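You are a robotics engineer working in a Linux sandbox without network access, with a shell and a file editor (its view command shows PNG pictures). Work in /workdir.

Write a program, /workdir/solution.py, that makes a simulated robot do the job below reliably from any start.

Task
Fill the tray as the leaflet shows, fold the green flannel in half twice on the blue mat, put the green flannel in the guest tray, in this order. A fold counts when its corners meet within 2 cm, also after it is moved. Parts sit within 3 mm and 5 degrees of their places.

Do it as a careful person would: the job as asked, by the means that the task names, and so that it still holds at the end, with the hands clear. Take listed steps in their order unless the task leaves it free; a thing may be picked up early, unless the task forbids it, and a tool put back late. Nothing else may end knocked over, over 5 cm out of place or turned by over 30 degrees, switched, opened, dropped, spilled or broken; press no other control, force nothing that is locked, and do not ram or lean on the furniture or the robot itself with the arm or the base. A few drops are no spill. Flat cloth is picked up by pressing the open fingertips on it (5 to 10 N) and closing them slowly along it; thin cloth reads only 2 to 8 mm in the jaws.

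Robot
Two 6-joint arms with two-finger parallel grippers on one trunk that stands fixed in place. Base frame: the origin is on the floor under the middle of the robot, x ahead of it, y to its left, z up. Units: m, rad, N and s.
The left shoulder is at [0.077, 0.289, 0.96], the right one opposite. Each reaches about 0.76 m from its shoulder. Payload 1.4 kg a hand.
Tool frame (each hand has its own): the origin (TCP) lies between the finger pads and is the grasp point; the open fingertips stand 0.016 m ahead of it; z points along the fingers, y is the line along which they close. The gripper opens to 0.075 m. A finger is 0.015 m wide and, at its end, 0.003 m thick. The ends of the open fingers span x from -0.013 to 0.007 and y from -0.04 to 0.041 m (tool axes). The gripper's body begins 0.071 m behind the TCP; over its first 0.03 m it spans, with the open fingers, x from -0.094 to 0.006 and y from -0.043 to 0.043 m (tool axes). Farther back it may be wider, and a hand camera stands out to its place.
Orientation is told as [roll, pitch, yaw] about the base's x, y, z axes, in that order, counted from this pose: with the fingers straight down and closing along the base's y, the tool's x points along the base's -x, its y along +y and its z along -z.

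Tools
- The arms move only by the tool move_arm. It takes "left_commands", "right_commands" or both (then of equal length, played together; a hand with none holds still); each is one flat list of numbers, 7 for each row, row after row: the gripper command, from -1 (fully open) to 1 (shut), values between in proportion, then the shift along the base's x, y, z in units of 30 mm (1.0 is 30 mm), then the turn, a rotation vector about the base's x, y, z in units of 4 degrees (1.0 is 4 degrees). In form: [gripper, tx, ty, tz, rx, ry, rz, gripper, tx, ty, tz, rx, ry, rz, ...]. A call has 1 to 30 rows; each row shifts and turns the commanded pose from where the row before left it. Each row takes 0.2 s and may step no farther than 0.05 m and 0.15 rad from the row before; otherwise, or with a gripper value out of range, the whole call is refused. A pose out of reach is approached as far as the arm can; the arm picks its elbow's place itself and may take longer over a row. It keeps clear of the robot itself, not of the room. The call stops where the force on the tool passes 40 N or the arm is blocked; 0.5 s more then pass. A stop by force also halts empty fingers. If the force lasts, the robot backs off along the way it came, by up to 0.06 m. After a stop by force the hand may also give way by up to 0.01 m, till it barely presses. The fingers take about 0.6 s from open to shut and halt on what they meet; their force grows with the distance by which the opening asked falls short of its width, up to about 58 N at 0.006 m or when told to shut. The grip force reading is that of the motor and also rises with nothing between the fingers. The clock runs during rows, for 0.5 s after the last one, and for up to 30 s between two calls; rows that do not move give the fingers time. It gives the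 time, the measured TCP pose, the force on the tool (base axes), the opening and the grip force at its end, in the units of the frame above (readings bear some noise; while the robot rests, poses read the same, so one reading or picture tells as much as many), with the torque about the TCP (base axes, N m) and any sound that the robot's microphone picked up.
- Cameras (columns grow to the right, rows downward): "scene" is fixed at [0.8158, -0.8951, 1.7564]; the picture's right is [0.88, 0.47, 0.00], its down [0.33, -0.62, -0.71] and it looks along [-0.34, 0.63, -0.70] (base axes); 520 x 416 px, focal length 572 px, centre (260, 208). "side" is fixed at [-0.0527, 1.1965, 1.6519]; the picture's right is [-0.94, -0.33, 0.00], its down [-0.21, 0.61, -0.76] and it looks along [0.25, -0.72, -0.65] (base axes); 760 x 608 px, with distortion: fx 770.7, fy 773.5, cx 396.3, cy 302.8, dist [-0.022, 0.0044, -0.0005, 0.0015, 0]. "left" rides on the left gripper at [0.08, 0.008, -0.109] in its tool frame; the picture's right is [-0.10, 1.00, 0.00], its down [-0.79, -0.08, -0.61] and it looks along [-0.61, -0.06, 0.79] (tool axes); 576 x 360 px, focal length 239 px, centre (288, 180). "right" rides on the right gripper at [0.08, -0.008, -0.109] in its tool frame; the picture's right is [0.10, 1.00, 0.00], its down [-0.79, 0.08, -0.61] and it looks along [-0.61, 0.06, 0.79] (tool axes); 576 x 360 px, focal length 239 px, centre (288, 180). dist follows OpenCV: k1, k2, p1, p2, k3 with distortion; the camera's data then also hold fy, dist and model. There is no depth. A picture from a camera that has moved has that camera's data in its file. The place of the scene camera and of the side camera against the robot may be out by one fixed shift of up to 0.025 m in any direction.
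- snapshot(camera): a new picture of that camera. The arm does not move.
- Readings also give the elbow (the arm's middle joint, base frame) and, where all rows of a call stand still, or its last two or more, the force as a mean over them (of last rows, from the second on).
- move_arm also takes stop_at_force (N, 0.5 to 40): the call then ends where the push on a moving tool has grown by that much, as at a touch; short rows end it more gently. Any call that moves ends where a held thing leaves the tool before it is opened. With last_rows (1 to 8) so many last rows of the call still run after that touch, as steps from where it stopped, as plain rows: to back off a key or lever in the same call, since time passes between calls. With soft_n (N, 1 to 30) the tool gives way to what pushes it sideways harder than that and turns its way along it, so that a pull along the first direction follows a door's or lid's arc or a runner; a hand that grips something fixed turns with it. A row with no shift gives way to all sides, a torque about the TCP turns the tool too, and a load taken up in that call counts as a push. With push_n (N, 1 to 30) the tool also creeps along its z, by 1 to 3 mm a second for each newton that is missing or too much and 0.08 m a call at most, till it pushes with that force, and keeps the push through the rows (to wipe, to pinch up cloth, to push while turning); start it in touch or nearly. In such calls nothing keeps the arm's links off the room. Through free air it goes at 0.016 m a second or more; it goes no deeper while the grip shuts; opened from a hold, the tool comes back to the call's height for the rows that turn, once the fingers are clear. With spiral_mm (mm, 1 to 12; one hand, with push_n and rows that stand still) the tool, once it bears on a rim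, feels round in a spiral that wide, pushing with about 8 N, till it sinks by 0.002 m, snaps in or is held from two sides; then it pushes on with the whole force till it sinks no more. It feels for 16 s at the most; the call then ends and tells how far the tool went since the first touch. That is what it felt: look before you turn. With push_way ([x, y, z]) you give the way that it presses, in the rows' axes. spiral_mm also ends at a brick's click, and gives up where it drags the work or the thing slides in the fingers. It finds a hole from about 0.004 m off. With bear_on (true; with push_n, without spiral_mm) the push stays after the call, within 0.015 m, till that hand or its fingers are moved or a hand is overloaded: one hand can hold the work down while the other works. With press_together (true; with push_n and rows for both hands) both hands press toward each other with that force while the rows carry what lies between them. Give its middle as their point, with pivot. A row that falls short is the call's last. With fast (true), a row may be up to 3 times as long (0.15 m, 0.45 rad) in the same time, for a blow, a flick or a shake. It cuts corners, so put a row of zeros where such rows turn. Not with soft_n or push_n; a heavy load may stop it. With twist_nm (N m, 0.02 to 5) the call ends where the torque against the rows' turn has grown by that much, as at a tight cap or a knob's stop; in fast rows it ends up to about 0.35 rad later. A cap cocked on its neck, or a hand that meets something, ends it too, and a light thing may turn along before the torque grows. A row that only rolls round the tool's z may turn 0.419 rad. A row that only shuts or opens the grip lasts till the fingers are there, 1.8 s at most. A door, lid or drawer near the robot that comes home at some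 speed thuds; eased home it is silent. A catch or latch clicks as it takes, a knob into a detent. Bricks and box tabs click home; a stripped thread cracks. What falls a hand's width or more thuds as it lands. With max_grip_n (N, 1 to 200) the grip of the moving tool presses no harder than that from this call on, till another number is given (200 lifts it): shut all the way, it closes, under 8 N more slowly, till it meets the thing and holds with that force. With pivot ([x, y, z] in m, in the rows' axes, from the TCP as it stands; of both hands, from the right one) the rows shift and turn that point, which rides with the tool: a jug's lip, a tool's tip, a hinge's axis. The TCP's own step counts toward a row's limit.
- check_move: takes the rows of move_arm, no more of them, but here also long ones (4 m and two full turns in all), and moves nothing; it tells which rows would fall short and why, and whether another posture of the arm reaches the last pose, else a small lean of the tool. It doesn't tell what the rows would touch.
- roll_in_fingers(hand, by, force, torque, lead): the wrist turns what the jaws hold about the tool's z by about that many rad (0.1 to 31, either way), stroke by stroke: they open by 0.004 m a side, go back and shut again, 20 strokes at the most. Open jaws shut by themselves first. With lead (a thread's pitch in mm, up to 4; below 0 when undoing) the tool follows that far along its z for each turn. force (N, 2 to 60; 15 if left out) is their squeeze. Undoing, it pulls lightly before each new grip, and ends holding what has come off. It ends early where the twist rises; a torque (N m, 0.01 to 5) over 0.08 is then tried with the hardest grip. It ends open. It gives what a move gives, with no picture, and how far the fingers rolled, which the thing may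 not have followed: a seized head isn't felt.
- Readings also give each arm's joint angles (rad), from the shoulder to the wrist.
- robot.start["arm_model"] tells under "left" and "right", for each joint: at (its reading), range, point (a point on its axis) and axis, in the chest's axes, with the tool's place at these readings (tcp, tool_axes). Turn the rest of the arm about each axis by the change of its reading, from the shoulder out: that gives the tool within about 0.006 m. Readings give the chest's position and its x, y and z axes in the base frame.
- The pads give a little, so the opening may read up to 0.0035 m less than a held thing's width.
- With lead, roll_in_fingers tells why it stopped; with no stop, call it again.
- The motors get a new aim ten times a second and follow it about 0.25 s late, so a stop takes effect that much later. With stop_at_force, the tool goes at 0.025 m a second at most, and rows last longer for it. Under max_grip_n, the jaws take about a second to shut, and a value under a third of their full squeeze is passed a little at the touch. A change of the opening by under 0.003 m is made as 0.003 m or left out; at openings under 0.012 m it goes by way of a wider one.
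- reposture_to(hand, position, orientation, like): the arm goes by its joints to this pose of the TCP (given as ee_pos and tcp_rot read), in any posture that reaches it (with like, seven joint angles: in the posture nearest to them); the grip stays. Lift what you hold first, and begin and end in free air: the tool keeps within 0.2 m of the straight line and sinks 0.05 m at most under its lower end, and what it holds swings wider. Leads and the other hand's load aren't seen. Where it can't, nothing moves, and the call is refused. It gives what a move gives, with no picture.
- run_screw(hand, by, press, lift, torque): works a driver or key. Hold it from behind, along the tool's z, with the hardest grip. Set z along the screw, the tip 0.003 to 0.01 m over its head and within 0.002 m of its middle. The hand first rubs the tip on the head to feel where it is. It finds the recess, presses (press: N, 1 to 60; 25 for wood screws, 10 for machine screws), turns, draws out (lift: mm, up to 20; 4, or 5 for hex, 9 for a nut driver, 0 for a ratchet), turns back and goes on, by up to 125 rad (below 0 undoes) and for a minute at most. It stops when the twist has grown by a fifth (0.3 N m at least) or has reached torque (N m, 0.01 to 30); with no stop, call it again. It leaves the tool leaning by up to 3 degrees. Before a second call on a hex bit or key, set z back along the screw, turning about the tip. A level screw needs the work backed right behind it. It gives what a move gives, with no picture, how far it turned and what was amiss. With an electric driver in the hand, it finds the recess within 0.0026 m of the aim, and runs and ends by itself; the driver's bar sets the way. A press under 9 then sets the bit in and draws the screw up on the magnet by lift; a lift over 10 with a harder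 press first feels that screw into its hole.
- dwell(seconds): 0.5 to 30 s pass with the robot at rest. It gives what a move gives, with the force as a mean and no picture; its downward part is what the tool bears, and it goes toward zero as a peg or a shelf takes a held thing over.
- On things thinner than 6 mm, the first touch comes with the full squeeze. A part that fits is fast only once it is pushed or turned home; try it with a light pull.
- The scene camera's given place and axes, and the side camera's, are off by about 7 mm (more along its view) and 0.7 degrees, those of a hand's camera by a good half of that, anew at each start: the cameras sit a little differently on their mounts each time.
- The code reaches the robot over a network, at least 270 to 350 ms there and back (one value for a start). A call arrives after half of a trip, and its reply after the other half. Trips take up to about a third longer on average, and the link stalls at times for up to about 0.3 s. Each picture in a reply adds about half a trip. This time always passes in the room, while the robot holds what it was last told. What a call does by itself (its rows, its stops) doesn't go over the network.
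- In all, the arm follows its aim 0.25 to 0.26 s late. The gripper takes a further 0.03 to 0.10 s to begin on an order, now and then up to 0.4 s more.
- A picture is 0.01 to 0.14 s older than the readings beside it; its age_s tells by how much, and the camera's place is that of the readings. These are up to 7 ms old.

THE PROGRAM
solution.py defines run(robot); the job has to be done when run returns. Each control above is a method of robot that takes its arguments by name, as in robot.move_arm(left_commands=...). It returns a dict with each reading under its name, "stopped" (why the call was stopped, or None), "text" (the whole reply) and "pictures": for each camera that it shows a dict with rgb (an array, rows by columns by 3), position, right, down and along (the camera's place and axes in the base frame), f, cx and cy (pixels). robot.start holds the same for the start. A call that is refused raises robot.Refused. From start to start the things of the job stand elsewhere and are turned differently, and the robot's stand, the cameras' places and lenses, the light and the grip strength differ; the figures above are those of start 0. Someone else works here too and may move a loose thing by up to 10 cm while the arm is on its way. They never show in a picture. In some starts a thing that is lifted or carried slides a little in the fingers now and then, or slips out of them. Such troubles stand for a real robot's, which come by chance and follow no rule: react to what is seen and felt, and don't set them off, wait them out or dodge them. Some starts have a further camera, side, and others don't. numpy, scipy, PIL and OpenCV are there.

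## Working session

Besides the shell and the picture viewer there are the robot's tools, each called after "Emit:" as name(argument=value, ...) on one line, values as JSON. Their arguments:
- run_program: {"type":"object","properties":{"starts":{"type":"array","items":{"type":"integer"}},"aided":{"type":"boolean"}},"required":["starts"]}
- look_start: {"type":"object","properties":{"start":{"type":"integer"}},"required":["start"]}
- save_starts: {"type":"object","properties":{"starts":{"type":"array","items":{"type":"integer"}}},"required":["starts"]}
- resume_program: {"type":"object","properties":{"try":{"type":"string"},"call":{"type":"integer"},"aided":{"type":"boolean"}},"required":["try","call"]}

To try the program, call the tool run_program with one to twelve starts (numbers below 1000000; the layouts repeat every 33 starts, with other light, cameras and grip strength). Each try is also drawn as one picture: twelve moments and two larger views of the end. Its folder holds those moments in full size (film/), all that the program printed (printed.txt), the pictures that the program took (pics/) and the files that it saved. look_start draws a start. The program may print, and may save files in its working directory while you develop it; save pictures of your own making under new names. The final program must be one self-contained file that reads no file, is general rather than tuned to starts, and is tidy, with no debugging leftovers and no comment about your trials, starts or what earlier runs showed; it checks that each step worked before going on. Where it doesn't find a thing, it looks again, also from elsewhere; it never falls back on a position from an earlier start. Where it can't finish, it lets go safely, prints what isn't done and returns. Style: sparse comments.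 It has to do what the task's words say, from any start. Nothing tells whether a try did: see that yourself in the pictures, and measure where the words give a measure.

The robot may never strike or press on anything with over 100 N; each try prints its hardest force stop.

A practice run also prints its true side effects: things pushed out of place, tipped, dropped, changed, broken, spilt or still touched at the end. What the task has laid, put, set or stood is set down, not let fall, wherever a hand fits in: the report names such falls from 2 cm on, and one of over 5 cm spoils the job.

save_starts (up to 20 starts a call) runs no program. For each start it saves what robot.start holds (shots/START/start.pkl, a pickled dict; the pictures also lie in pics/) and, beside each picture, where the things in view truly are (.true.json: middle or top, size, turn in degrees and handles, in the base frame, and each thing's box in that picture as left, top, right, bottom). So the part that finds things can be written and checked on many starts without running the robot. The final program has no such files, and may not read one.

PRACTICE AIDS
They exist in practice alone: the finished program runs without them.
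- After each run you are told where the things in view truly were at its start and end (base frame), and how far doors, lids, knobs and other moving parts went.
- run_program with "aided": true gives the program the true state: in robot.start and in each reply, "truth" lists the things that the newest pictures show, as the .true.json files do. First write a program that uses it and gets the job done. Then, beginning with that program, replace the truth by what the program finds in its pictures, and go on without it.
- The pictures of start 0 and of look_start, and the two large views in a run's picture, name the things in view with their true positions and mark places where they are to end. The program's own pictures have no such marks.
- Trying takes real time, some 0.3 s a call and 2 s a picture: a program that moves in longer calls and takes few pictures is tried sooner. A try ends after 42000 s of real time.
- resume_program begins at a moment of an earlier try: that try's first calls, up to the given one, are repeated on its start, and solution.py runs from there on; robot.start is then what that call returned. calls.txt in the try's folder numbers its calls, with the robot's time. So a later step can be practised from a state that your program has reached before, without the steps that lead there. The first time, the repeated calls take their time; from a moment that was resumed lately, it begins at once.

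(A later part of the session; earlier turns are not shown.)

```bash
cd /workdir && cat src/setup.py src/outline.py src/dev.py src/z0.py src/z5.py src/q0.py src/q1.py src/q2.py src/q3.py
```

```text
# ---------------------------------------------------------------- getting the bearings

def get_bearings(rig):
    """Find mat and tray, and learn from them where the hands and their cameras truly are."""
    for hand, arm in rig.arms.items():
        rig.swing(arm, [ik(hand, PARKED[hand])], opening=JAW)
    views = [rig.picture(camera) for camera in rig.cameras]
    scans = [(scan_table(v, False, (0.45, 0.0), (0.25, 0.3)), scan_table(v, True, (0.47, 0.35), (0.25, 0.4))) for v in views]
    (tray, _), (mat, _) = max(scans, key=lambda scan: scan[0][1] + scan[1][1])
    rig.world = World(tray, mat)
    for hand, arm in rig.arms.items():
        for k, (offset, distance, lean, spin, swerve) in enumerate((((0.0, 0.06), 0.36, 0.15, 0, 0), ((0.03, 0.0), 0.3, 0.2, 0.9, -0.3),
                                                                    ((0.0, 0.05), 0.3, 0.2, -0.9, 0.3), ((0.06, 0.0), 0.27, 0.55, 0, 0))):
            for more in np.arange(0, 0.6, 0.1):
                pose = watching(hand, at(rig.world.tray[:2] + offset, TABLE + 0.02), distance, lean + more, spin, swerve)
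                pose[0][2] = max(pose[0][2], 0.9)
                if arm.reaches(pose, 0.08):
                    break
            rig.swing(arm, [arm.joints_for(pose)], rest=1)
            view = rig.picture(hand)
            if k == 0:
                arm.mount = fit_mount([view, View(rig.robot.start['pictures'][hand])], arm.given_mount)
            rig.place_view(view)
        stretched = np.array([-SIDE[hand] * facing(hand, rig.world.tray) - 0.25, 0.95, 0.6, 1.43, np.pi / 2, 0.0])
        rig.swing(arm, [stretched], rest=1)
        rig.look(arm)
        rig.swing(arm, [ik(hand, PARKED[hand])])
    return views


# ---------------------------------------------------------------- seeing the flannel

SHEET = 0.31


def greenness(view):
    gr, gb = view.hues[..., 0], view.hues[..., 1]
    return np.minimum(np.minimum(gr, gb - 0.04), gr + 0.8 * gb - 0.17)


def greyness(view):
    grey = (norm(view.hues - np.float32([-0.04, 0.06])) < 0.11) | ((view.light < 0.2 * np.median(view.light)) & (greenness(view) < 0))
    return cv2.dilate(cv2.morphologyEx(grey.astype(np.uint8), cv2.MORPH_OPEN, np.ones((5, 5))), np.ones((3, 3)))


def cloth_map(views, points):
    """For points in the room: whether the views all show flannel there, and whether none of them sees the place."""
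    score = np.full(points.shape[:-1], np.inf, np.float32)
    for view in views:
        uv = view.project(points)
        seen = view.sees(uv) & (view.local(points)[..., 2] > 0.03) & (sample(greyness(view), uv) == 0)
        score = np.where(seen, np.minimum(score, sample(greenness(view), uv)), score)
    hidden = np.isinf(score)
    return cv2.morphologyEx(((score > 0) & ~hidden).astype(np.uint8), cv2.MORPH_OPEN, np.ones((3, 3))), hidden


def main_patch(mask, cell=None):
    """The biggest patch of a mask, or the fair-sized one that comes nearest to a cell."""
    count, labels, stats, _ = cv2.connectedComponentsWithStats(mask)
    areas = np.r_[0, stats[1:, cv2.CC_STAT_AREA]]
    cells = np.argwhere(areas[labels] > 150)
    if cell is None or not len(cells):
        return (labels == max(areas.argmax(), 1)).astype(np.uint8)
    return (labels == labels[tuple(cells[norm(cells - cell).argmin()])]).astype(np.uint8)


def fit_line(points):
    centre = points.mean(0)
    _, spread, axes = np.linalg.svd(points - centre, full_matrices=False)
    return centre, axes[0] * np.sign(axes[0] @ (points[-1] - points[0])), spread[1] / np.sqrt(len(points))


def cross2(a, b):
    return a[..., 0] * b[..., 1] - a[..., 1] * b[..., 0]


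def left_of(way):
    return np.array([-way[1], way[0]])


def towards(angle):
    return np.array([np.cos(angle), np.sin(angle)])


class Corner:
    """A bend of the outline, with lines fitted to its two legs."""

    def __init__(self, outline, k):
        count = len(outline.points)
        legs = [fit_line(outline.points[(k + way * np.arange(5, 24)) % count]) for way in (1, -1)]
        (a, self.first, bent_a), (b, self.second, bent_b) = legs
        self.angle = np.arctan2(cross2(self.first, self.second), self.first @ self.second) % (2 * np.pi)
        self.inward = unit(self.first + self.second)
        self.index = k
        meeting = a + self.first * cross2(b - a, self.second) / max(cross2(self.first, self.second), 0.1)
        self.blunt = norm(outline.points - meeting).min()
        self.bent = max(bent_a, bent_b)
        self.seen = not outline.hidden[(k + np.arange(-15, 16)) % count].any()
        self.square = self.seen and abs(self.angle - np.pi / 2) < 0.3 and self.blunt < 0.0095 and self.bent < 0.002
        self.tip = meeting + 0.004 * self.inward if self.square else outline.points[k]


class Outline:
    """The flannel's outline from above, counterclockwise."""

    STEP = 0.002

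    def __init__(self, world, views, height=0.005, near=None):
        self.origin = world.mat[:2] - MAT_HALF - [0.1, 0.28]
        xs, ys = (o + self.STEP * np.arange(n) for o, n in zip(self.origin, (320, 470)))
        cloth, self.unseen = cloth_map(views, np.stack(np.broadcast_arrays(xs[:, None], ys[None], TABLE + height), -1))
        patch = main_patch(cloth, None if near is None else (near - self.origin) / self.STEP)
        self.mask = ndimage.binary_fill_holes(patch).astype(np.uint8)
        self.area = self.mask.sum() * self.STEP ** 2
        self.found = self.area > 0.002
        if not self.found:
            return
        cells = max(cv2.findContours(self.mask, cv2.RETR_EXTERNAL, cv2.CHAIN_APPROX_NONE)[0], key=len)[:, 0, ::-1]
        if cross2(cells, np.roll(cells, -1, 0)).sum() < 0:
            cells = cells[::-1]
        ring = ndimage.gaussian_filter1d(self.origin + self.STEP * cells, 1.0, axis=0, mode='wrap')
        lengths = np.r_[0, np.cumsum(norm(np.roll(ring, -1, 0) - ring))]
        marks = np.arange(0, lengths[-1], self.STEP)
        points = np.column_stack([np.interp(marks, lengths[:-1], ring[:, k], period=lengths[-1]) for k in (0, 1)])
        self.normals = unit(np.roll(points, 4, 0) - np.roll(points, -4, 0))[:, ::-1] * [-1, 1]
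        self.points = points + 0.5 * self.STEP * self.normals
        self.hidden = self.lookup(ndimage.binary_dilation(self.unseen, iterations=2), self.points)
        self.inside = self.origin + self.STEP * np.argwhere(self.mask)
        self.centre = self.inside.mean(0)

    def lookup(self, grid, points):
        i, j = np.clip(np.round((points - self.origin) / self.STEP).astype(int), 0, np.array(grid.shape) - 1).T
        return grid[i, j]

    def corners(self):
        back, on = self.points - np.roll(self.points, 9, 0), np.roll(self.points, -9, 0) - self.points
        bend = np.arctan2(cross2(back, on), (back * on).sum(1))
        return [Corner(self, k) for k in np.flatnonzero((bend > 0.7) & (bend == ndimage.maximum_filter1d(bend, 21, mode='wrap')))]

    def tail(self, way):
        """The corner, else the point, that lies farthest that way; the direction from it into the cloth; whether it is a corner."""
        reach = self.points @ way
        corners = [c for c in self.corners() if c.square and c.inward @ way < -0.5 and c.tip @ way > reach.max() - 0.05]
        if corners:
            corner = max(corners, key=lambda c: c.tip @ way)
            return corner.tip, corner.inward, True
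        end = self.points[reach > reach.max() - 0.003]
        end = end[norm(end - self.points[reach.argmax()]) < 0.02].mean(0)
        return end, unit(self.inside[norm(self.inside - end) < 0.045].mean(0) - end), False

    def corner_near(self, spot, inward, within):
        """The square corner that opens that way, near a spot; or None."""
        corners = self.corners() if self.found else []
        fitting = [c for c in corners if c.square and c.inward @ unit(inward) > 0.85 and norm(c.tip - spot) < within]
        return min(fitting, key=lambda c: norm(c.tip - spot), default=None)

    def near_edge(self):
        """The right and left end of a whole edge that lies flat toward the robot, or None."""
        for right, left in itertools.permutations([c for c in self.corners() if c.square], 2):
            along = unit(left.tip - right.tip)
            ahead = -left_of(along)
            straight = ((self.points - right.tip) @ ahead).min() > -0.018
            square = min(right.inward @ unit(ahead + along), left.inward @ unit(ahead - along)) > 0.95
            if abs(norm(left.tip - right.tip) - SHEET) < 0.018 and along[1] > 0.8 and straight and square and self.area > 0.55 * SHEET ** 2:
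                return right.tip, left.tip
        return None

    def quad(self):
        """Where lines along its four sides meet: near right, far right, far left, near left."""
        yaw = wrap(np.radians(cv2.minAreaRect(self.points.astype(np.float32))[2]), np.pi / 2)
        lines = []
        for k in range(4):
            out = towards(yaw + (k - 1) * np.pi / 2)
            depth, along = self.points @ out, self.points @ left_of(out)
            middle = np.abs(along - (along.max() + along.min()) / 2) < np.ptp(along) / 2 - 0.02
            lines.append(fit_line(self.points[middle & (depth > self.centre @ out)])[:2])
        return np.array([a + u * cross2(b - a, v) / cross2(u, v) for (a, u), (b, v) in zip(lines[-1:] + lines, lines)])


# ---- development hooks
import pickle, time, traceback, atexit
np.set_printoptions(precision=4, suppress=True, linewidth=170)
LOG = []
def say(*a):
    with open('say.txt', 'a') as f: print(f'[{DEV["n"]} {DEV["t"]:.0f}s]', *a, file=f)
DEV = dict(n=0, t=0.0, truth=None, views=0)
_call, _picture, _place = Rig.call, Rig.picture, Rig.place_view
def call_(self, control, **kw):
    r = _call(self, control, **kw); DEV['n'] += 1; DEV['t'] = r['t']; DEV['text'] = r['text']
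    if r['stopped'] or 'out of reach' in r['text']:
        say('STOP', r['stopped'], [l for l in r['text'].split('\n') if 'reach' in l or 'sound' in l or 'heard' in l], {h: tip_of(a.pose).round(3) for h, a in self.arms.items() if a.grip > .9})
    return r
class Spy:
    def __init__(s, robot): s.r = robot; s.start = robot.start; s.Refused = robot.Refused; DEV['truth'] = robot.start.get('truth')
    def __getattr__(s, n): return getattr(s.r, n)
    def snapshot(s, camera):
        r = s.r.snapshot(camera=camera); DEV['n'] += 1; DEV['truth'] = r.get('truth'); return r
def picture_(self, camera):
    v = _picture(self, camera); v.n = DEV['n']; v.truth = DEV['truth']; v.camera = camera
    if camera not in self.arms: keep(v)
    return v
def keep(v):
    d = {k: w for k, w in v.__dict__.items() if k not in ('colour', 'light', 'blue', 'rgb', 'free', 'hues', 'maps')}
    d['png'] = cv2.imencode('.png', v.rgb)[1]
    with open('views.pkl', 'ab') as f: pickle.dump(d, f)
def place_(self, v):
    _place(self, v); v.world = (self.world.tray.copy(), self.world.mat.copy()); v.cast = np.median(self.casts[v.camera], 0) if self.casts.get(v.camera) else np.zeros(2); keep(v); return v
Rig.call, Rig.picture, Rig.place_view = call_, picture_, place_
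def true_of(name):
    return next((t for t in DEV['truth'] or [] if t['name'] == name and 'centre' in t), None)
_run = run
def run(robot):
    t = time.process_time()
    try: _run(Spy(robot))
    except Exception:
        say(traceback.format_exc())
    say('cpu', time.process_time() - t)

def rebuild(name): return object.__new__(globals()[name])
class Saver(pickle.Pickler):
    def persistent_id(s, o):
        if isinstance(o, type) and globals().get(o.__name__) is o and o.__module__ == Rig.__module__: return o.__name__
        for n in ('TUBE', 'DISH', 'SOAP', 'POT', 'CANDLE', 'LID'):
            if o is globals().get(n, s): return n
        if isinstance(o, Spy): return 'robot'
def save_rig(rig, extra=None):
    with open(f'rig_{DEV["n"]}.pkl', 'wb') as f: Saver(f).dump((rig, extra, DEV['n']))
def load_rig(robot, path):
    u = type('U', (pickle.Unpickler,), {'persistent_load': lambda s, n: robot if n == 'robot' else globals()[n]})(open(path, 'rb'))
    rig, extra, DEV['n'] = u.load()
    return rig, extra
def mine(rig, p):
    """true point -> my frame"""
    t = DEV['tray']
    return np.asarray(p, float) + at(rig.world.tray[:2] - t[:2], 0)

def flannel(): return true_of('green flannel')
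def tell(tag=''):
    t = flannel()
    say(tag, t and {k: t[k] for k in ('centre', 'own_corners', 'top_z', 'lies_open') if k in t})
def begin(robot):
    rig = Rig(robot)
    for t in robot.start.get('truth') or []:
        if t['name'] == 'blue mat': DEV['tray'] = np.array(t.get('top', t.get('centre'))) - [0.025, 0.425, 0]
    rig.first = get_bearings(rig); rig.first = None
    say('world', rig.world.tray, rig.world.mat, DEV.get('tray'))
    return rig
def corners(rig): return np.array([mine(rig, c) for c in flannel()['own_corners']])
def mm(a):
    if isinstance(a, (list, tuple)): return '[' + ' '.join(mm(b) for b in a) + ']'
    if isinstance(a, np.ndarray): return '(' + ','.join(mm(b) for b in a) + ')'
    return '%.0f' % (a * 1000) if isinstance(a, float) else str(a)
def note(tag, f, *a):
    rig = f.rig
    if 'taken' in tag or tag in ('down', 'down2', 'over bay'): rig.picture('scene')
    out = [tag] + [mm(b) for b in a]
    if flannel():
        c = corners(rig); out += ['| T', mm(c - [0, 0, TABLE]), 'open', flannel().get('lies_open')]
        DEV.setdefault('log', []).append((tag, a, c, {h: (arm.pose, arm.opening) for h, arm in rig.arms.items()}))
        pickle.dump(DEV['log'], open('notes.pkl', 'wb'))
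        for arm in rig.arms.values():
            if arm.grip > .9:
                d = c - tip_of(arm.pose); k = norm(d).argmin(); out += ['|', arm.hand[0], k, mm(d[k]), 'w%.1f' % (arm.opening * 1000)]
    say(*out)
def spread_of(rig):
    c = corners(rig)[:, :2]
    return mm(np.array([norm(c[i] - c[j]) for i, j in ((0, 1), (1, 2), (2, 3), (3, 0), (0, 2), (1, 3))]))
def resume(robot, path):
    rig, DEV['tray'] = load_rig(robot, '/workdir/runs/' + path)
    return rig

TUNE = dict(x=0.033, yr=-0.003, yl=-0.012, y2=0.042, in2=0.02, w2=0.06, sh2=0.0, sh3=0.0, flip=1)
def offsets(rig, ids):
    c = corners(rig)[ids]
    return mm(c[1:, :2] - c[0, :2]), 'z', mm(c[:, 2] - TABLE), 'max', mm(norm(c[:, None, :2] - c[:, :2]).max())
def closeups(f, spot, tag):
    for arm, leans in ((f.left, (0.0, 1.2)), (f.right, (0.3, 1.2))):
        with contextlib.suppress(Trouble):
            v = f.rig.inspect(arm, at(spot, TABLE + 0.01), 0.18, leans); say('closeup', tag, v.n)
        if arm is f.left: f.rig.park(arm)
    f.rig.park(f.right)
def run(robot):
    rig = begin(robot); f = Flannel(rig)
    rng = np.random.default_rng(int(rig.world.tray[0] * 1e6))
    say('station', f.station, f.mat_corner)
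    top, tries = False, 0
    while DEV['t'] < 1150:
        try:
            o = f.survey(); ends = o.near_edge(); note('SURVEY', f, ends, o.area / SHEET ** 2)
            if ends is None or tries > 1:
                was, tries = top, 0
                top = not top and o.area < 0.55 * SHEET ** 2
                f.spread(o, was and o.area < 0.55 * SHEET ** 2); continue
            tries += 1
            TUNE.update(sh2=rng.choice([0, 0.026]), sh3=rng.choice([0, 0.03]), flip=rng.choice([1, 1, -1]))
            say('TUNE', {k: float(TUNE[k]) for k in ('sh2', 'sh3', 'flip')})
            save_rig(rig, DEV['tray'])
            below = f.fold_once(ends)
            top, tries = True, 2
            held = [a for a in DEV['log'] if a[0] == 'down'][-1]
            T, T2 = (norm(held[2] - tip_of(held[3][h][0])).argmin() for h in ('right', 'left'))
            ids = [(2 * T - T2) % 4, T, (2 * T2 - T) % 4, T2]
            rig.look(f.right); rig.look(f.left); rig.park(f.right)
            o = f.survey(0.008); q = o.quad(); c = corners(rig)[ids]
            note('FOLD1', f, q); say('F1 T-B', mm(c[1] - c[0]), "T'-B'", mm(c[3] - c[2]), 'B moved', mm(c[[0, 2], :2] - below))
            save_rig(rig, DEV['tray'])
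            f.fold_again(q)
            o = f.survey(0.014, f.station[1] + np.array([-0.05, 0.09])); q = o.quad(); note('FOLD2', f, q); say("F2 T,B',T'", *offsets(rig, ids))
            closeups(f, q[0], 'F2')
            save_rig(rig, DEV['tray'])
            f.stow(q)
            o = f.survey(0.022, rig.world.tray[1] + np.array([-0.1, 0.02])); q = o.quad(); note('STOWED', f, q - (rig.world.tray[:2] + BAY)); say("F3 T,B',T'", *offsets(rig, ids))
            closeups(f, q[0 if TUNE['flip'] > 0 else 3], 'F3')
        except Trouble as e:
            note('TROUBLE', f, str(e), [t.name for t in traceback.extract_tb(e.__traceback__)[1:4]]); f.recover()

TN = dict(zip(['green bottle','orange bottle','pink bottle','toothpaste','dish','soap','pot','candle','lid'],['green mini bottle','orange mini bottle','pink mini bottle','mini toothpaste','teal dish','lilac soap','china pot','red votive candle','bamboo lid']))
def tenth(a): return '(' + ','.join('%.1f' % (x * 1000) for x in a[:3]) + ('|' + ','.join('%.1f' % np.degrees(x) for x in a[3:]) if len(a) > 3 else '') + ')'
def error_of(rig, part, pose):
    t = true_of(TN[part.name])
    if not t: return '?'
    tray = true_of('guest tray'); DEV['tray_now'] = tray or DEV.get('tray_now')
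    m = DEV['tray_now']['centre'] if DEV['tray_now'] else DEV['tray']
    c = rz(rig.world.tray[2]) @ (np.array(t['centre']) - at(m, 0)) + at(rig.world.tray, 0)
    out = 'err' + mm(carry(pose, part.shape.middle) - c)
    if not part.shape.is_round: out += '%.0f' % np.degrees(wrap(bearing(pose[1][:, 0]) - np.radians(t['yaw']) - rig.world.tray[2], np.pi))
    return out + (' tilt%s/%.0f' % (t['tilt'], np.degrees(tilt_of(pose))) if t.get('tilt') or tilt_of(pose) > .02 else '') + (' at' + mm(np.array(t['centre']) - at(m, TABLE + part.shape.height / 2)) if DEV.pop('at', 0) else '')
def show(f, part, a):
    if isinstance(a, Fit): return 'm%.2f c%.2f s%.1f ' % (a.met, a.colour, a.seen) + error_of(f.rig, part, a.pose)
    if isinstance(a, list): return '[' + '; '.join('%.2f ' % b.met + tenth(gap(b.pose, part.pose)) for b in a) + ']'
    if isinstance(a, Move): return '%s grip%d lean%.1f merit%.2f %s' % (a.arm.hand, part.grips.index(a.grip), a.lean, a.merit, 'seat' if a.seats else 'stop')
    if isinstance(a, np.ndarray): return tenth(a)
    return '%.1f' % (a * 1000) if isinstance(a, float) else str(a)
cloth_note = note
def note(tag, f, *a):
    if not isinstance(f, Filler): return cloth_note(tag, f, *a)
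    if tag == 'refit' and a[1].seen == 0: return
    if tag == 'check': DEV['at'] = 1
    if tag == 'next': save_rig(f.rig, (DEV['tray'], f))
    say(tag, a[0].name, *[show(f, a[0], b) for b in a[1:]])

def run(robot):
    rig = begin(robot); f = Filler(rig)
    say('left out', f.fill())
    rig.picture('scene')

_lower = Filler.lower
def lower_(self, part, move):
    if part.name in DEV['drops']:
        DEV['drops'].remove(part.name)
        rig, arm = self.rig, move.arm
        far = self.aloft(arm, compose(move.goal, invert(part.local)), part.sunk + 0.03)
        share = DEV['rng'].choice([0.1, 0.5, 1.0]); pose = between(arm.pose, far, share)
        with contextlib.suppress(Trouble): rig.travel(arm, self.aloft(arm, pose, 0.0))
        rig.jaws(arm, min(JAW, arm.opening + 0.02), 3); rig.send({arm.hand: [arm.aim] * 3}); rig.jaws(arm, 0); rig.picture('scene')
        t = true_of(TN[part.name]); say('trouble DROPPED', part.name, share, t and (mm(np.array(t['centre']) - at(DEV['tray'], TABLE)), t.get('tilt')))
        save_rig(rig, (DEV['tray'], self))
    return _lower(self, part, move)
Filler.lower = lower_
def run(robot):
    rig = begin(robot); f = Filler(rig)
    DEV['rng'] = rng = np.random.default_rng(int(rig.world.tray[0] * 1e6))
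    DEV['drops'] = list(rng.choice(['green bottle', 'pink bottle', 'toothpaste'], 1)) + list(rng.choice(['pot', 'dish', 'candle', 'soap', 'lid'], 2, replace=False))
    say('left out', f.fill())
    rig.picture('scene')

def run(robot):
    rig, (DEV['tray'], f) = load_rig(robot, '/workdir/runs/031_start31/rig_41.pkl')
    p = f.parts[3]; p.grips = kit(f.tray)[3].grips; p.grips[3] = Grip((0, 0, 68), 0, 11, cost=0.3); p.alarms = 0
    c = Rig.call
    def call(self, control, **kw):
        r = c(self, control, **kw)
        if self.arms['left'].grip > .5: say('w %.4f F %.1f' % (r['left_opening'], r['left_grasp_force']), [l for l in r['text'].split('\n') if 'sound' in l or 'heard' in l])
        return r
    Rig.call = call
    move = Planner(rig, p).first_move(); note('plan', f, p, move)
    p.squeeze = 20
    f.take(p, move)
```

```bash
cd /workdir && cat src/cloth.py
```

```text
# ---------------------------------------------------------------- handling the flannel

ACROSS = np.pi / 2
AHEAD, LEFT = np.array([1.0, 0.0]), np.array([0.0, 1.0])
LEAST_LEAN = {'left': 0.0, 'right': 0.35}


class Flannel:
    def __init__(self, rig):
        self.rig = rig
        self.left, self.right = rig.arms['left'], rig.arms['right']
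        self.mat_corner = rig.world.mat[:2] - MAT_HALF
        self.station = self.choose_station()
        self.picks = 0

    def choose_station(self):
        """Where the near right corner is to lie: well on the mat, yet within the right arm's reach."""
        for share in np.linspace(1, 0, 11):
            roomy = np.maximum(self.mat_corner + [0.06, 0.052], [0.295, 0.15])
            tight = np.maximum(self.mat_corner + [0.02, 0.012], [0.295, 0.1])
            spot = tight + share * (roomy - tight)
            if self.pinch_pose(self.right, spot + 0.03, ACROSS, most=0.62):
                break
        return spot

    def floor(self, xy):
        """The height of what the flannel lies on."""
        local = (xy - self.rig.world.tray[:2]) @ rz(self.rig.world.tray[2])[:2, :2]
        if np.any(np.abs(local) > TRAY_HALF):
            return TABLE
        return TABLE + (BAY_FLOOR if np.all(np.abs(local - BAY) < BAY_HALF) else TRAY_HIGH)

    def pinch_pose(self, arm, xy, heading, top=0.005, most=0.77, roll=0.0, width=0.06):
        xy = xy - 0.007 * towards(heading) * (arm is self.right)
        pose = arm.leaning(tip_pose(at(xy, self.floor(xy) + top), rz(heading) @ rx(-roll) @ DOWN), heading, most, 0.06, LEAST_LEAN[arm.hand])
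        if pose and arm.reaches(shifted(pose, 0.03 * UP), 0.02) and self.rig.clearance(arm, [arm.joints_for(pose)], width, floor=0) > 0.003:
            return pose
        return None

    def pinch_along(self, arm, xy, way, top=0.005, stray=0.9):
        """A pose that closes as nearly along that way as the arm can, or None."""
        for off in sorted(np.linspace(-stray, stray, 13), key=abs):
            for heading in sorted(wrap(bearing(way) + off + np.array([ACROSS, -ACROSS])), key=lambda h: abs(wrap(h - 1.0))):
                pose = self.pinch_pose(arm, xy, heading, top)
                if pose:
                    return pose
        return None

    def hold(self, arm, tip, heading, toward=None):
        for back in np.arange(0, 1, 0.05) * np.sign(heading - facing(arm.hand, tip)):
            pose = arm.leaning(tip_pose(tip, tool_rot(heading - back, 0)), toward, least=LEAST_LEAN[arm.hand])
            if pose:
                return pose
        raise Trouble(f'the {arm.hand} arm cannot hold the flannel there')

    def rolled(self, arm, tip, heading, roll):
        """A pose that leans across the pinched ridge."""
        pose = arm.leaning(tip_pose(tip, rz(heading) @ rx(-roll) @ DOWN), heading, least=LEAST_LEAN[arm.hand])
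        if pose is None:
            raise Trouble(f'the {arm.hand} arm cannot hold the flannel there')
        return pose

    @staticmethod
    def holds(arm):
        return arm.grip > 0.99 and 0.0007 < arm.opening < 0.035

    def check_hold(self, *arms):
        if not all(map(self.holds, arms)):
            raise Trouble('the flannel is not in the fingers')

    def hover(self, arm, pose, width):
        if pose is None:
            raise Trouble(f'the {arm.hand} hand cannot pinch the flannel where it lies')
        self.rig.travel(arm, arm.leaning(shifted(pose, 0.07 * UP)) or pose, opening=width)

    def pinch(self, poses, force=7.0, shift=np.zeros(3)):
        """From hovering, press the open fingertips on the cloth and close them slowly."""
        rig = self.rig
        rig.follow({arm.hand: [shifted(pose, 0.03 * UP), shifted(pose, 0.014 * UP)] for arm, pose in poses.items()}, 0.02)
        presses = {arm: 0.7 * at(pose[0] - arm.pose[0], 0) - (0.003 + force * arm.give(pose)) * UP for arm, pose in poses.items()}
        rig.follow({arm.hand: [shifted(pose, presses[arm])] for arm, pose in poses.items()}, 0.01, rest=1)
        if not self.jaws(poses, 0, 10, shift):
            self.jaws(poses, 0, 1)
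        rig.follow({arm.hand: [shifted(pose, shift + 0.012 * UP)] for arm, pose in poses.items()}, 0.02)
        self.check_hold(*poses)

    def take(self, arm, pose, width, **options):
        self.hover(arm, pose, width)
        self.pinch({arm: pose}, **options)

    def jaws(self, arms, width, rows, shift=np.zeros(3)):
        return self.rig.send({arm.hand: [shifted(arm.aim, shift * (k + 1) / rows) for k in range(rows)] for arm in arms},
                             {arm.hand: np.linspace(arm.grip, 1 - 2 * width / JAW, rows + 1)[1:] for arm in arms})

    def move(self, tips, headings=None, pace=0.03, toward=None, **options):
        """Take the fingertips through these points, leaning as little as they may; headings are those at the end."""
        chains = {arm: np.array([tip_of(arm.aimed())] + list(points)) for arm, points in tips.items()}
        counts = np.maximum(1, np.ceil(np.max([norm(np.diff(c, axis=0)) for c in chains.values()], 0) / 0.03)).astype(int)
        paths = {}
        for arm, points in chains.items():
            R = arm.aimed()[1]
            upright = turn(cross(R[:, 2], -UP) * np.arccos(min(-R[2, 2], 1)) / max(norm(R[:2, 2]), 1e-9)) @ R
            first = bearing(-upright[:, 0])
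            steps = [a + (b - a) * (k + 1) / n for a, b, n in zip(points, points[1:], counts) for k in range(n)]
            turns = np.linspace(first, (headings or {}).get(arm, first), len(steps) + 1)[1:]
            off = turn_vec(R @ self.hold(arm, points[0], first, toward)[1].T)
            paths[arm.hand] = []
            for k, (tip, heading) in enumerate(zip(steps, turns)):
                pose = self.hold(arm, tip, heading, toward)
                eased = tip_pose(tip, turn(off * max(0, 1 - (k + 1) / 4)) @ pose[1])
                paths[arm.hand].append(eased if arm.reaches(eased, 0.01) else pose)
        return self.rig.follow(paths, pace, **options)

    def carry(self, tips, *arguments, **options):
        arrived = self.move(tips, *arguments, **options)
        self.check_hold(*tips)
        if not arrived:
            raise Trouble('the hands were stopped with the flannel')

    def let_go(self, *arms, width=0.05):
        self.jaws(arms, width, 4)
        self.move({arm: [tip_of(arm.aimed()) + 0.07 * UP] for arm in arms}, pace=0.025)

    def survey(self, height=0.005, rows=None):
        """The flannel's outline, looked at from more places if part of it is out of sight."""
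        def from_above(y):
            tip = [max(self.mat_corner[0] + 0.08, 0.3), y, TABLE + 0.26]
            self.rig.travel(self.left, self.hold(self.left, tip, ACROSS), opening=JAW)
            return self.rig.look(self.left)

        views = [from_above(y) for y in (self.mat_corner[1] + 0.06, self.station[1] + 0.21)] if rows is None else list(map(from_above, rows))
        outline = Outline(self.rig.world, views, height)
        if rows is None and (not outline.found or outline.hidden.mean() > 0.15):
            views += [from_above(self.mat_corner[1] + y) for y in (0.42, -0.13)]
            outline = Outline(self.rig.world, views, height)
        if not outline.found:
            raise Trouble('the flannel is not to be seen')
        return outline

    def both(self, path, span, headings=None, origin=None, **options):
        """Carry both hands side by side; the path gives how far ahead of the station and how high."""
        x, y = self.station + [0, 0.02] if origin is None else origin
        self.carry({arm: [[x + ahead, y + aside, TABLE + z] for ahead, z in path]
                    for arm, aside in ((self.right, 0), (self.left, span))}, headings, **options)

    # ---- spreading

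    def pick(self, outline, top_layer):
        """Pinch the flannel a hand's width from a corner or lobe: by its rim, or its top layer alone."""
        reach = norm(outline.points - outline.centre)
        lobes = np.flatnonzero(reach == ndimage.maximum_filter1d(reach, 61, mode='wrap'))
        lobes = [corner.index for corner in outline.corners() if corner.square] + list(lobes[np.argsort(-reach[lobes])])
        spots = [(k + way * 38) % len(reach) for k in lobes for way in (1, -1)]
        self.picks += 1
        for k in np.roll(spots, -(self.picks // 2 % 4)):
            spot = outline.points[k] - (0.04 if top_layer else 0.016) * outline.normals[k]
            pose = self.pinch_along(self.left, spot, outline.normals[k], 0.011 if top_layer else 0.008, 0.5)
            if pose:
                return self.take(self.left, pose, 0.058)
        raise Trouble('the flannel lies out of reach')

    def hanging_length(self):
        """How far the flannel hangs below the left fingertips, as the right hand's camera sees it."""
        arm, tip = self.right, tip_of(self.left.pose)
        way = unit(tip[:2] - arm_base('right')[:2] + [0.25, 0])
        self.rig.travel(arm, tip_pose(at(tip[:2] - 0.27 * way, TABLE + 0.27), tool_rot(bearing(way), 0.95)), opening=JAW)
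        view = self.rig.look(arm)
        self.rig.park(arm)
        side = left_of(unit(tip[:2] - view.pose[0][:2]))
        drops, offsets = np.arange(0, 0.5, 0.003), np.arange(-0.13, 0.13, 0.003)
        cloth = cloth_map([view], tip - drops[:, None, None] * UP + offsets[:, None] * at(side, 0))[0]
        rows = np.flatnonzero(main_patch(cloth).sum(1))
        if len(rows) < 20 or drops[rows[0]] > 0.2:
            raise Trouble('the flannel does not hang from the hand')
        return drops[rows[-1]] + 0.01

    def draw_out(self, start, way, length, drawn, heading=0.3):
        """Bring the hanging flannel down so that it trails behind the left hand."""
        self.carry({self.left: [at(start - 0.045 * way, TABLE + length + 0.05)]}, {self.left: heading}, rest=2)
        path = [(0.06, 0.03), (drawn + 0.07, drawn)]
        self.carry({self.left: [at(start + along * way, TABLE + length - down) for along, down in path]}, pace=0.025)

    def take_tail(self, length):
        """Trail the lowest corner onto the mat by the station and pinch it there with the right hand."""
        way, arm = towards(0.75), self.right
        start = self.station + [0.0, -0.05]
        for landing, heading in enumerate((0.3, 1.5, -0.7, 0.3)):
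            self.draw_out(start, way, length, 0.17, heading)
            for _ in range(3):
                outline = Outline(self.rig.world, [self.rig.inspect(arm, at(self.station - 0.03 * LEFT, TABLE), 0.24)], near=self.station)
                if not outline.found:
                    raise Trouble('the lowest corner is not to be seen')
                tip, inward, clean = outline.tail(-way)
                poses = [self.pinch_along(arm, tip + 0.022 * inward + more * way, inward, stray=0.75) for more in np.arange(0, 0.1, 0.015)]
                note('tail', self, tip - self.station, inward, clean, ''.join(str(int(bool(p))) for p in poses))
                if not any(poses) or not (clean or landing > 1):
                    break
                if poses[0]:
                    return self.take(arm, poses[0], 0.058)
                more = 0.015 * (np.flatnonzero([bool(pose) for pose in poses])[:3].mean() + 0.5)
                self.carry({self.left: [tip_of(self.left.aimed()) + at(more * way, 0)]}, pace=0.02)
            self.rig.park(arm)
            self.carry({self.left: [at(start + 0.12 * way, TABLE + length + 0.04)]})
            start = np.maximum(start + 0.7 * np.clip(self.station - tip, -0.06, 0.06), [0.27, self.mat_corner[1] - 0.09])
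        raise Trouble('the lowest corner did not come within reach')

    def trail(self, span, heading=ACROSS):
        """Let the cloth hang from both hands, then draw it onto the mat so that its lowest part stays behind."""
        self.both([(0.08, 0.35), (-0.03, 0.33)], span, {self.left: ACROSS, self.right: heading}, rest=2)
        self.both([(-0.025, 0.3), (0.04, 0.263), (0.19, 0.115)], span, pace=0.025)

    def put_down(self, span):
        for ahead in np.arange(0.2, 0.1, -0.02):
            pose = self.hold(self.right, at(self.station + [ahead, 0.02], TABLE + 0.022), ACROSS)
            if self.rig.clearance(self.right, [self.right.joints_for(pose)], 0.05, floor=0) > 0.012:
                break
        self.both([(ahead, 0.022)], span, {self.right: ACROSS})
        self.let_go(self.left, self.right)
        self.rig.park(self.right)

    def take_apex(self):
        """Change the left hand's grip to the corner that has trailed behind."""
        left = self.left
        self.carry({left: [at(tip_of(left.aimed())[:2] + [0.05, -0.02], TABLE + 0.015)]})
        self.let_go(left)
        tip, inward, clean = self.survey(rows=[self.station[1] + 0.1]).tail(-AHEAD)
        note('apex', self, tip - self.station, inward, clean)
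        self.take(left, self.pinch_along(left, tip + 0.022 * inward, inward), 0.058)

    def spread(self, outline, top_layer):
        """Get two neighbouring corners into the hands and lay the flannel out by them."""
        left = self.left
        self.pick(outline, top_layer)
        self.carry({left: [tip_of(left.aimed()) + 0.1 * UP, at(tip_of(left.aimed()), TABLE + 0.33),
                           at(self.station + [0.04, 0.06], TABLE + 0.47)]}, {left: 0.3}, rest=2)
        length = self.hanging_length()
        note('length', self, length, top_layer)
        if length < 0.285:
            raise Trouble('no corner hangs clear')
        self.take_tail(length)
        note('tail taken', self)
        self.trail(max(length - 0.06, 0.245))
        self.take_apex()
        note('apex taken', self)
        self.trail(0.245, 0.4)
        self.put_down(0.245)

    def recover(self):
        """Lay down whatever is held, on the mat, and clear the hands."""
        left, right = self.left, self.right
        with contextlib.suppress(Trouble):
            if self.holds(left) and self.holds(right):
                span = np.clip(norm(tip_of(left.pose) - tip_of(right.pose)), 0.245, 0.34)
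                self.trail(span)
                self.put_down(span)
            elif self.holds(right):
                self.free_hand(left)
                self.rig.park(left)
                self.carry({right: [at(self.station + [0.08, 0.1], TABLE + 0.33), at(self.station + [0.03, 0.03], TABLE + 0.025)]})
            elif self.holds(left):
                self.free_hand(right)
                self.rig.park(right)
                self.carry({left: [at(tip_of(left.aimed()), max(tip_of(left.aimed())[2], TABLE + 0.3))]})
                self.draw_out(self.station + [0.02, 0.02], towards(1.0), 0.29, 0.265)
        for arm in (right, left):
            with contextlib.suppress(Trouble):
                self.free_hand(arm)
        self.rig.park(right)

    def free_hand(self, arm):
        if arm.grip > -0.3 or tip_of(arm.pose)[2] < TABLE + 0.06:
            self.let_go(arm)

    # ---- folding

    def take_near_corners(self, ends):
        """Pinch both near corners, closing across the near edge; gives the span between the hands."""
        along = unit(ends[1] - ends[0])
        ahead = -left_of(along)
        insets = {self.right: 0.018 * ahead + 0.013 * along, self.left: 0.018 * ahead - 0.013 * along}
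        poses = {}
        for (arm, inset), end in zip(insets.items(), ends):
            poses[arm] = self.pinch_along(arm, end + inset, ahead, stray=0.36)
            self.hover(arm, poses[arm], 0.055)
        for (arm, inset), end in zip(insets.items(), ends):
            corner = Outline(self.rig.world, [self.rig.look(arm)], near=end).corner_near(end, inset, 0.015)
            poses[arm] = corner and self.pinch_along(arm, corner.tip + inset, ahead, stray=0.36) or poses[arm]
        self.pinch(poses)
        return SHEET - 0.031

    def laid_corners(self, spots, within):
        """Each hand's camera finds the corner that lies below its own."""
        corners = [Outline(self.rig.world, [self.rig.look(arm)], near=spot).corner_near(spot, AHEAD + side * LEFT, within)
                   for arm, spot, side in zip((self.right, self.left), spots, (1, -1))]
        note('laid', self, [c and c.tip for c in corners])
        if None in corners or abs(norm(corners[0].tip - corners[1].tip) - SHEET) > 0.015:
            return None
        return np.array([c.tip for c in corners])

    def fold_once(self, ends):
        """Lift the near edge, lay the far half down first, and bring the held corners back onto the others."""
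        span = self.take_near_corners(ends)
        note('near taken', self)
        origin = np.array([max(self.mat_corner[0] + 0.045, 0.29), self.station[1] + 0.025])
        headings = {self.left: ACROSS, self.right: ACROSS}
        self.both([(0.08, 0.12)], span, headings, origin)
        for _ in range(3):
            self.both([(0.08, 0.32), (-0.03, 0.32)], span, headings, origin, rest=4)
            self.both([(-0.03, 0.29), (0.03, 0.264), (0.18, 0.119), (0.1, 0.09)], span, headings, origin, pace=0.025)
            below = self.laid_corners(origin + [[-0.005, -0.015], [-0.005, span + 0.014]], 0.05)
            if below is not None and abs(below[0, 0] - below[1, 0]) < 0.025:
                break
        else:
            raise Trouble('the lower half does not lie flat')
        along = unit(below[1] - below[0])
        ahead = -left_of(along)
        spots = below + TUNE['x'] * ahead + np.outer([0.013 + TUNE['yr'], -0.013 + TUNE['yl']], along)
        arms = self.right, self.left

        def glide(*path):
            self.rig.follow({arm.hand: [self.rolled(arm, at(spot + more * ahead, TABLE + z), bearing(along), 0.55) for more, z in path]
                             for arm, spot in zip(arms, spots)}, 0.015)

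        glide((0.015, 0.045), (0, 0.02))
        self.check_hold(*arms)
        note('down', self, [tip_of(arm.pose) - at(spot, TABLE) for arm, spot in zip(arms, spots)])
        self.jaws(arms, 0.022, 4)
        glide((-0.035, 0.028), (-0.04, 0.046))
        self.move({arm: [at(tip_of(arm.aimed()), TABLE + 0.09)] for arm in arms})
        return below

    def fold_again(self, quad):
        """Turn the strip's left end over onto its right end."""
        left, rig = self.left, self.rig
        ahead = unit(quad[1] - quad[0] + quad[2] - quad[3])
        along = unit(quad[0] - quad[3])
        heading = bearing(left_of(along))
        spot = quad[3] + 0.07 * unit(quad[2] - quad[3]) + TUNE['in2'] * along
        self.take(left, self.pinch_pose(left, spot, heading), TUNE['w2'], shift=at(TUNE['sh2'] * along, 0))
        note('end taken', self)

        def held(point, z, roll):
            return self.rolled(left, at(point, TABLE + z), heading, -roll)

        rig.line(left, *[held(spot + y * along, z, roll) for y, z, roll in ((TUNE['sh2'], 0.025, 0), (0.04, 0.065, 0.2), (0.08, 0.1, 0.5))], pace=0.02)
        self.check_hold(left)
        view = rig.inspect(self.right, at(quad[0] + 0.03 * ahead, TABLE), 0.25)
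        rig.park(self.right)
        corner = self.follow_corner(view, quad[0], -along, ahead)
        note('still corner', self, corner, corner - quad[0])
        end = corner + 0.07 * left_of(along) - TUNE['y2'] * along
        path = ((-0.107, 0.115, 0.8), (-0.052, 0.095, 1.0), (-0.012, 0.06, 1.05), (0, 0.036, 1.05))
        rig.line(left, *[held(end + y * along, z, roll) for y, z, roll in path], pace=0.018)
        self.check_hold(left)
        note('down2', self, tip_of(left.pose) - at(end, TABLE))
        self.jaws([left], 0.035, 4)
        rig.line(left, held(end + 0.028 * along, 0.036, 0.95), held(end + 0.062 * along, 0.045, 0.85), pace=0.01)
        rig.line(left, held(end + 0.07 * along, 0.11, 0.4), pace=0.02)

    def follow_corner(self, view, corner, along, ahead):
        """Where the two edges that met near this corner meet now."""
        outline = Outline(self.rig.world, [view], 0.008, near=corner)
        points = outline.points - corner if outline.found else np.zeros((0, 2))
        u, v = points @ along, points @ ahead
        ends, sides = u[(u < 0.04) & (v > 0.015) & (v < 0.06)], v[(v < 0.03) & (u > 0.03) & (u < 0.08)]
        if min(len(ends), len(sides)) < 10:
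            raise Trouble('the strip has shifted')
        return corner + np.median(ends) * along + np.median(sides) * ahead

    def stow(self, quad):
        """Lift the folded flannel by its spine and lay it in the tray's bay."""
        left = self.left
        ahead = unit(quad[2] - quad[3])
        outward = left_of(ahead)
        spot = (quad[2] + quad[3]) / 2 - 0.025 * outward
        pose = self.pinch_pose(left, spot, bearing(ahead), 0.011, roll=0.2)
        self.take(left, pose, JAW, force=8.0, shift=at(-TUNE['sh3'] * outward, 0))
        note('spine taken', self)
        self.carry({left: [at(spot - along * outward, TABLE + z) for along, z in ((TUNE['sh3'], 0.045), (0.06, 0.12), (0.08, 0.18))]}, pace=0.02)
        tray = self.rig.world.tray
        path = ((-0.085, 0.18), (-0.085, 0.14), (-0.04, 0.122), (0.02, 0.07), (0.05, 0.03))
        points = carry(flat_pose(tray), [(BAY[0], TUNE['flip'] * y, z) for y, z in path])
        self.carry({left: points[:1]}, {left: tray[2]}, pace=0.025, toward=tray[2] - ACROSS, rest=2)
        note('over bay', self)
        self.carry({left: points[1:]}, pace=0.015, toward=tray[2] - ACROSS)
        self.let_go(left, width=0.06)
```

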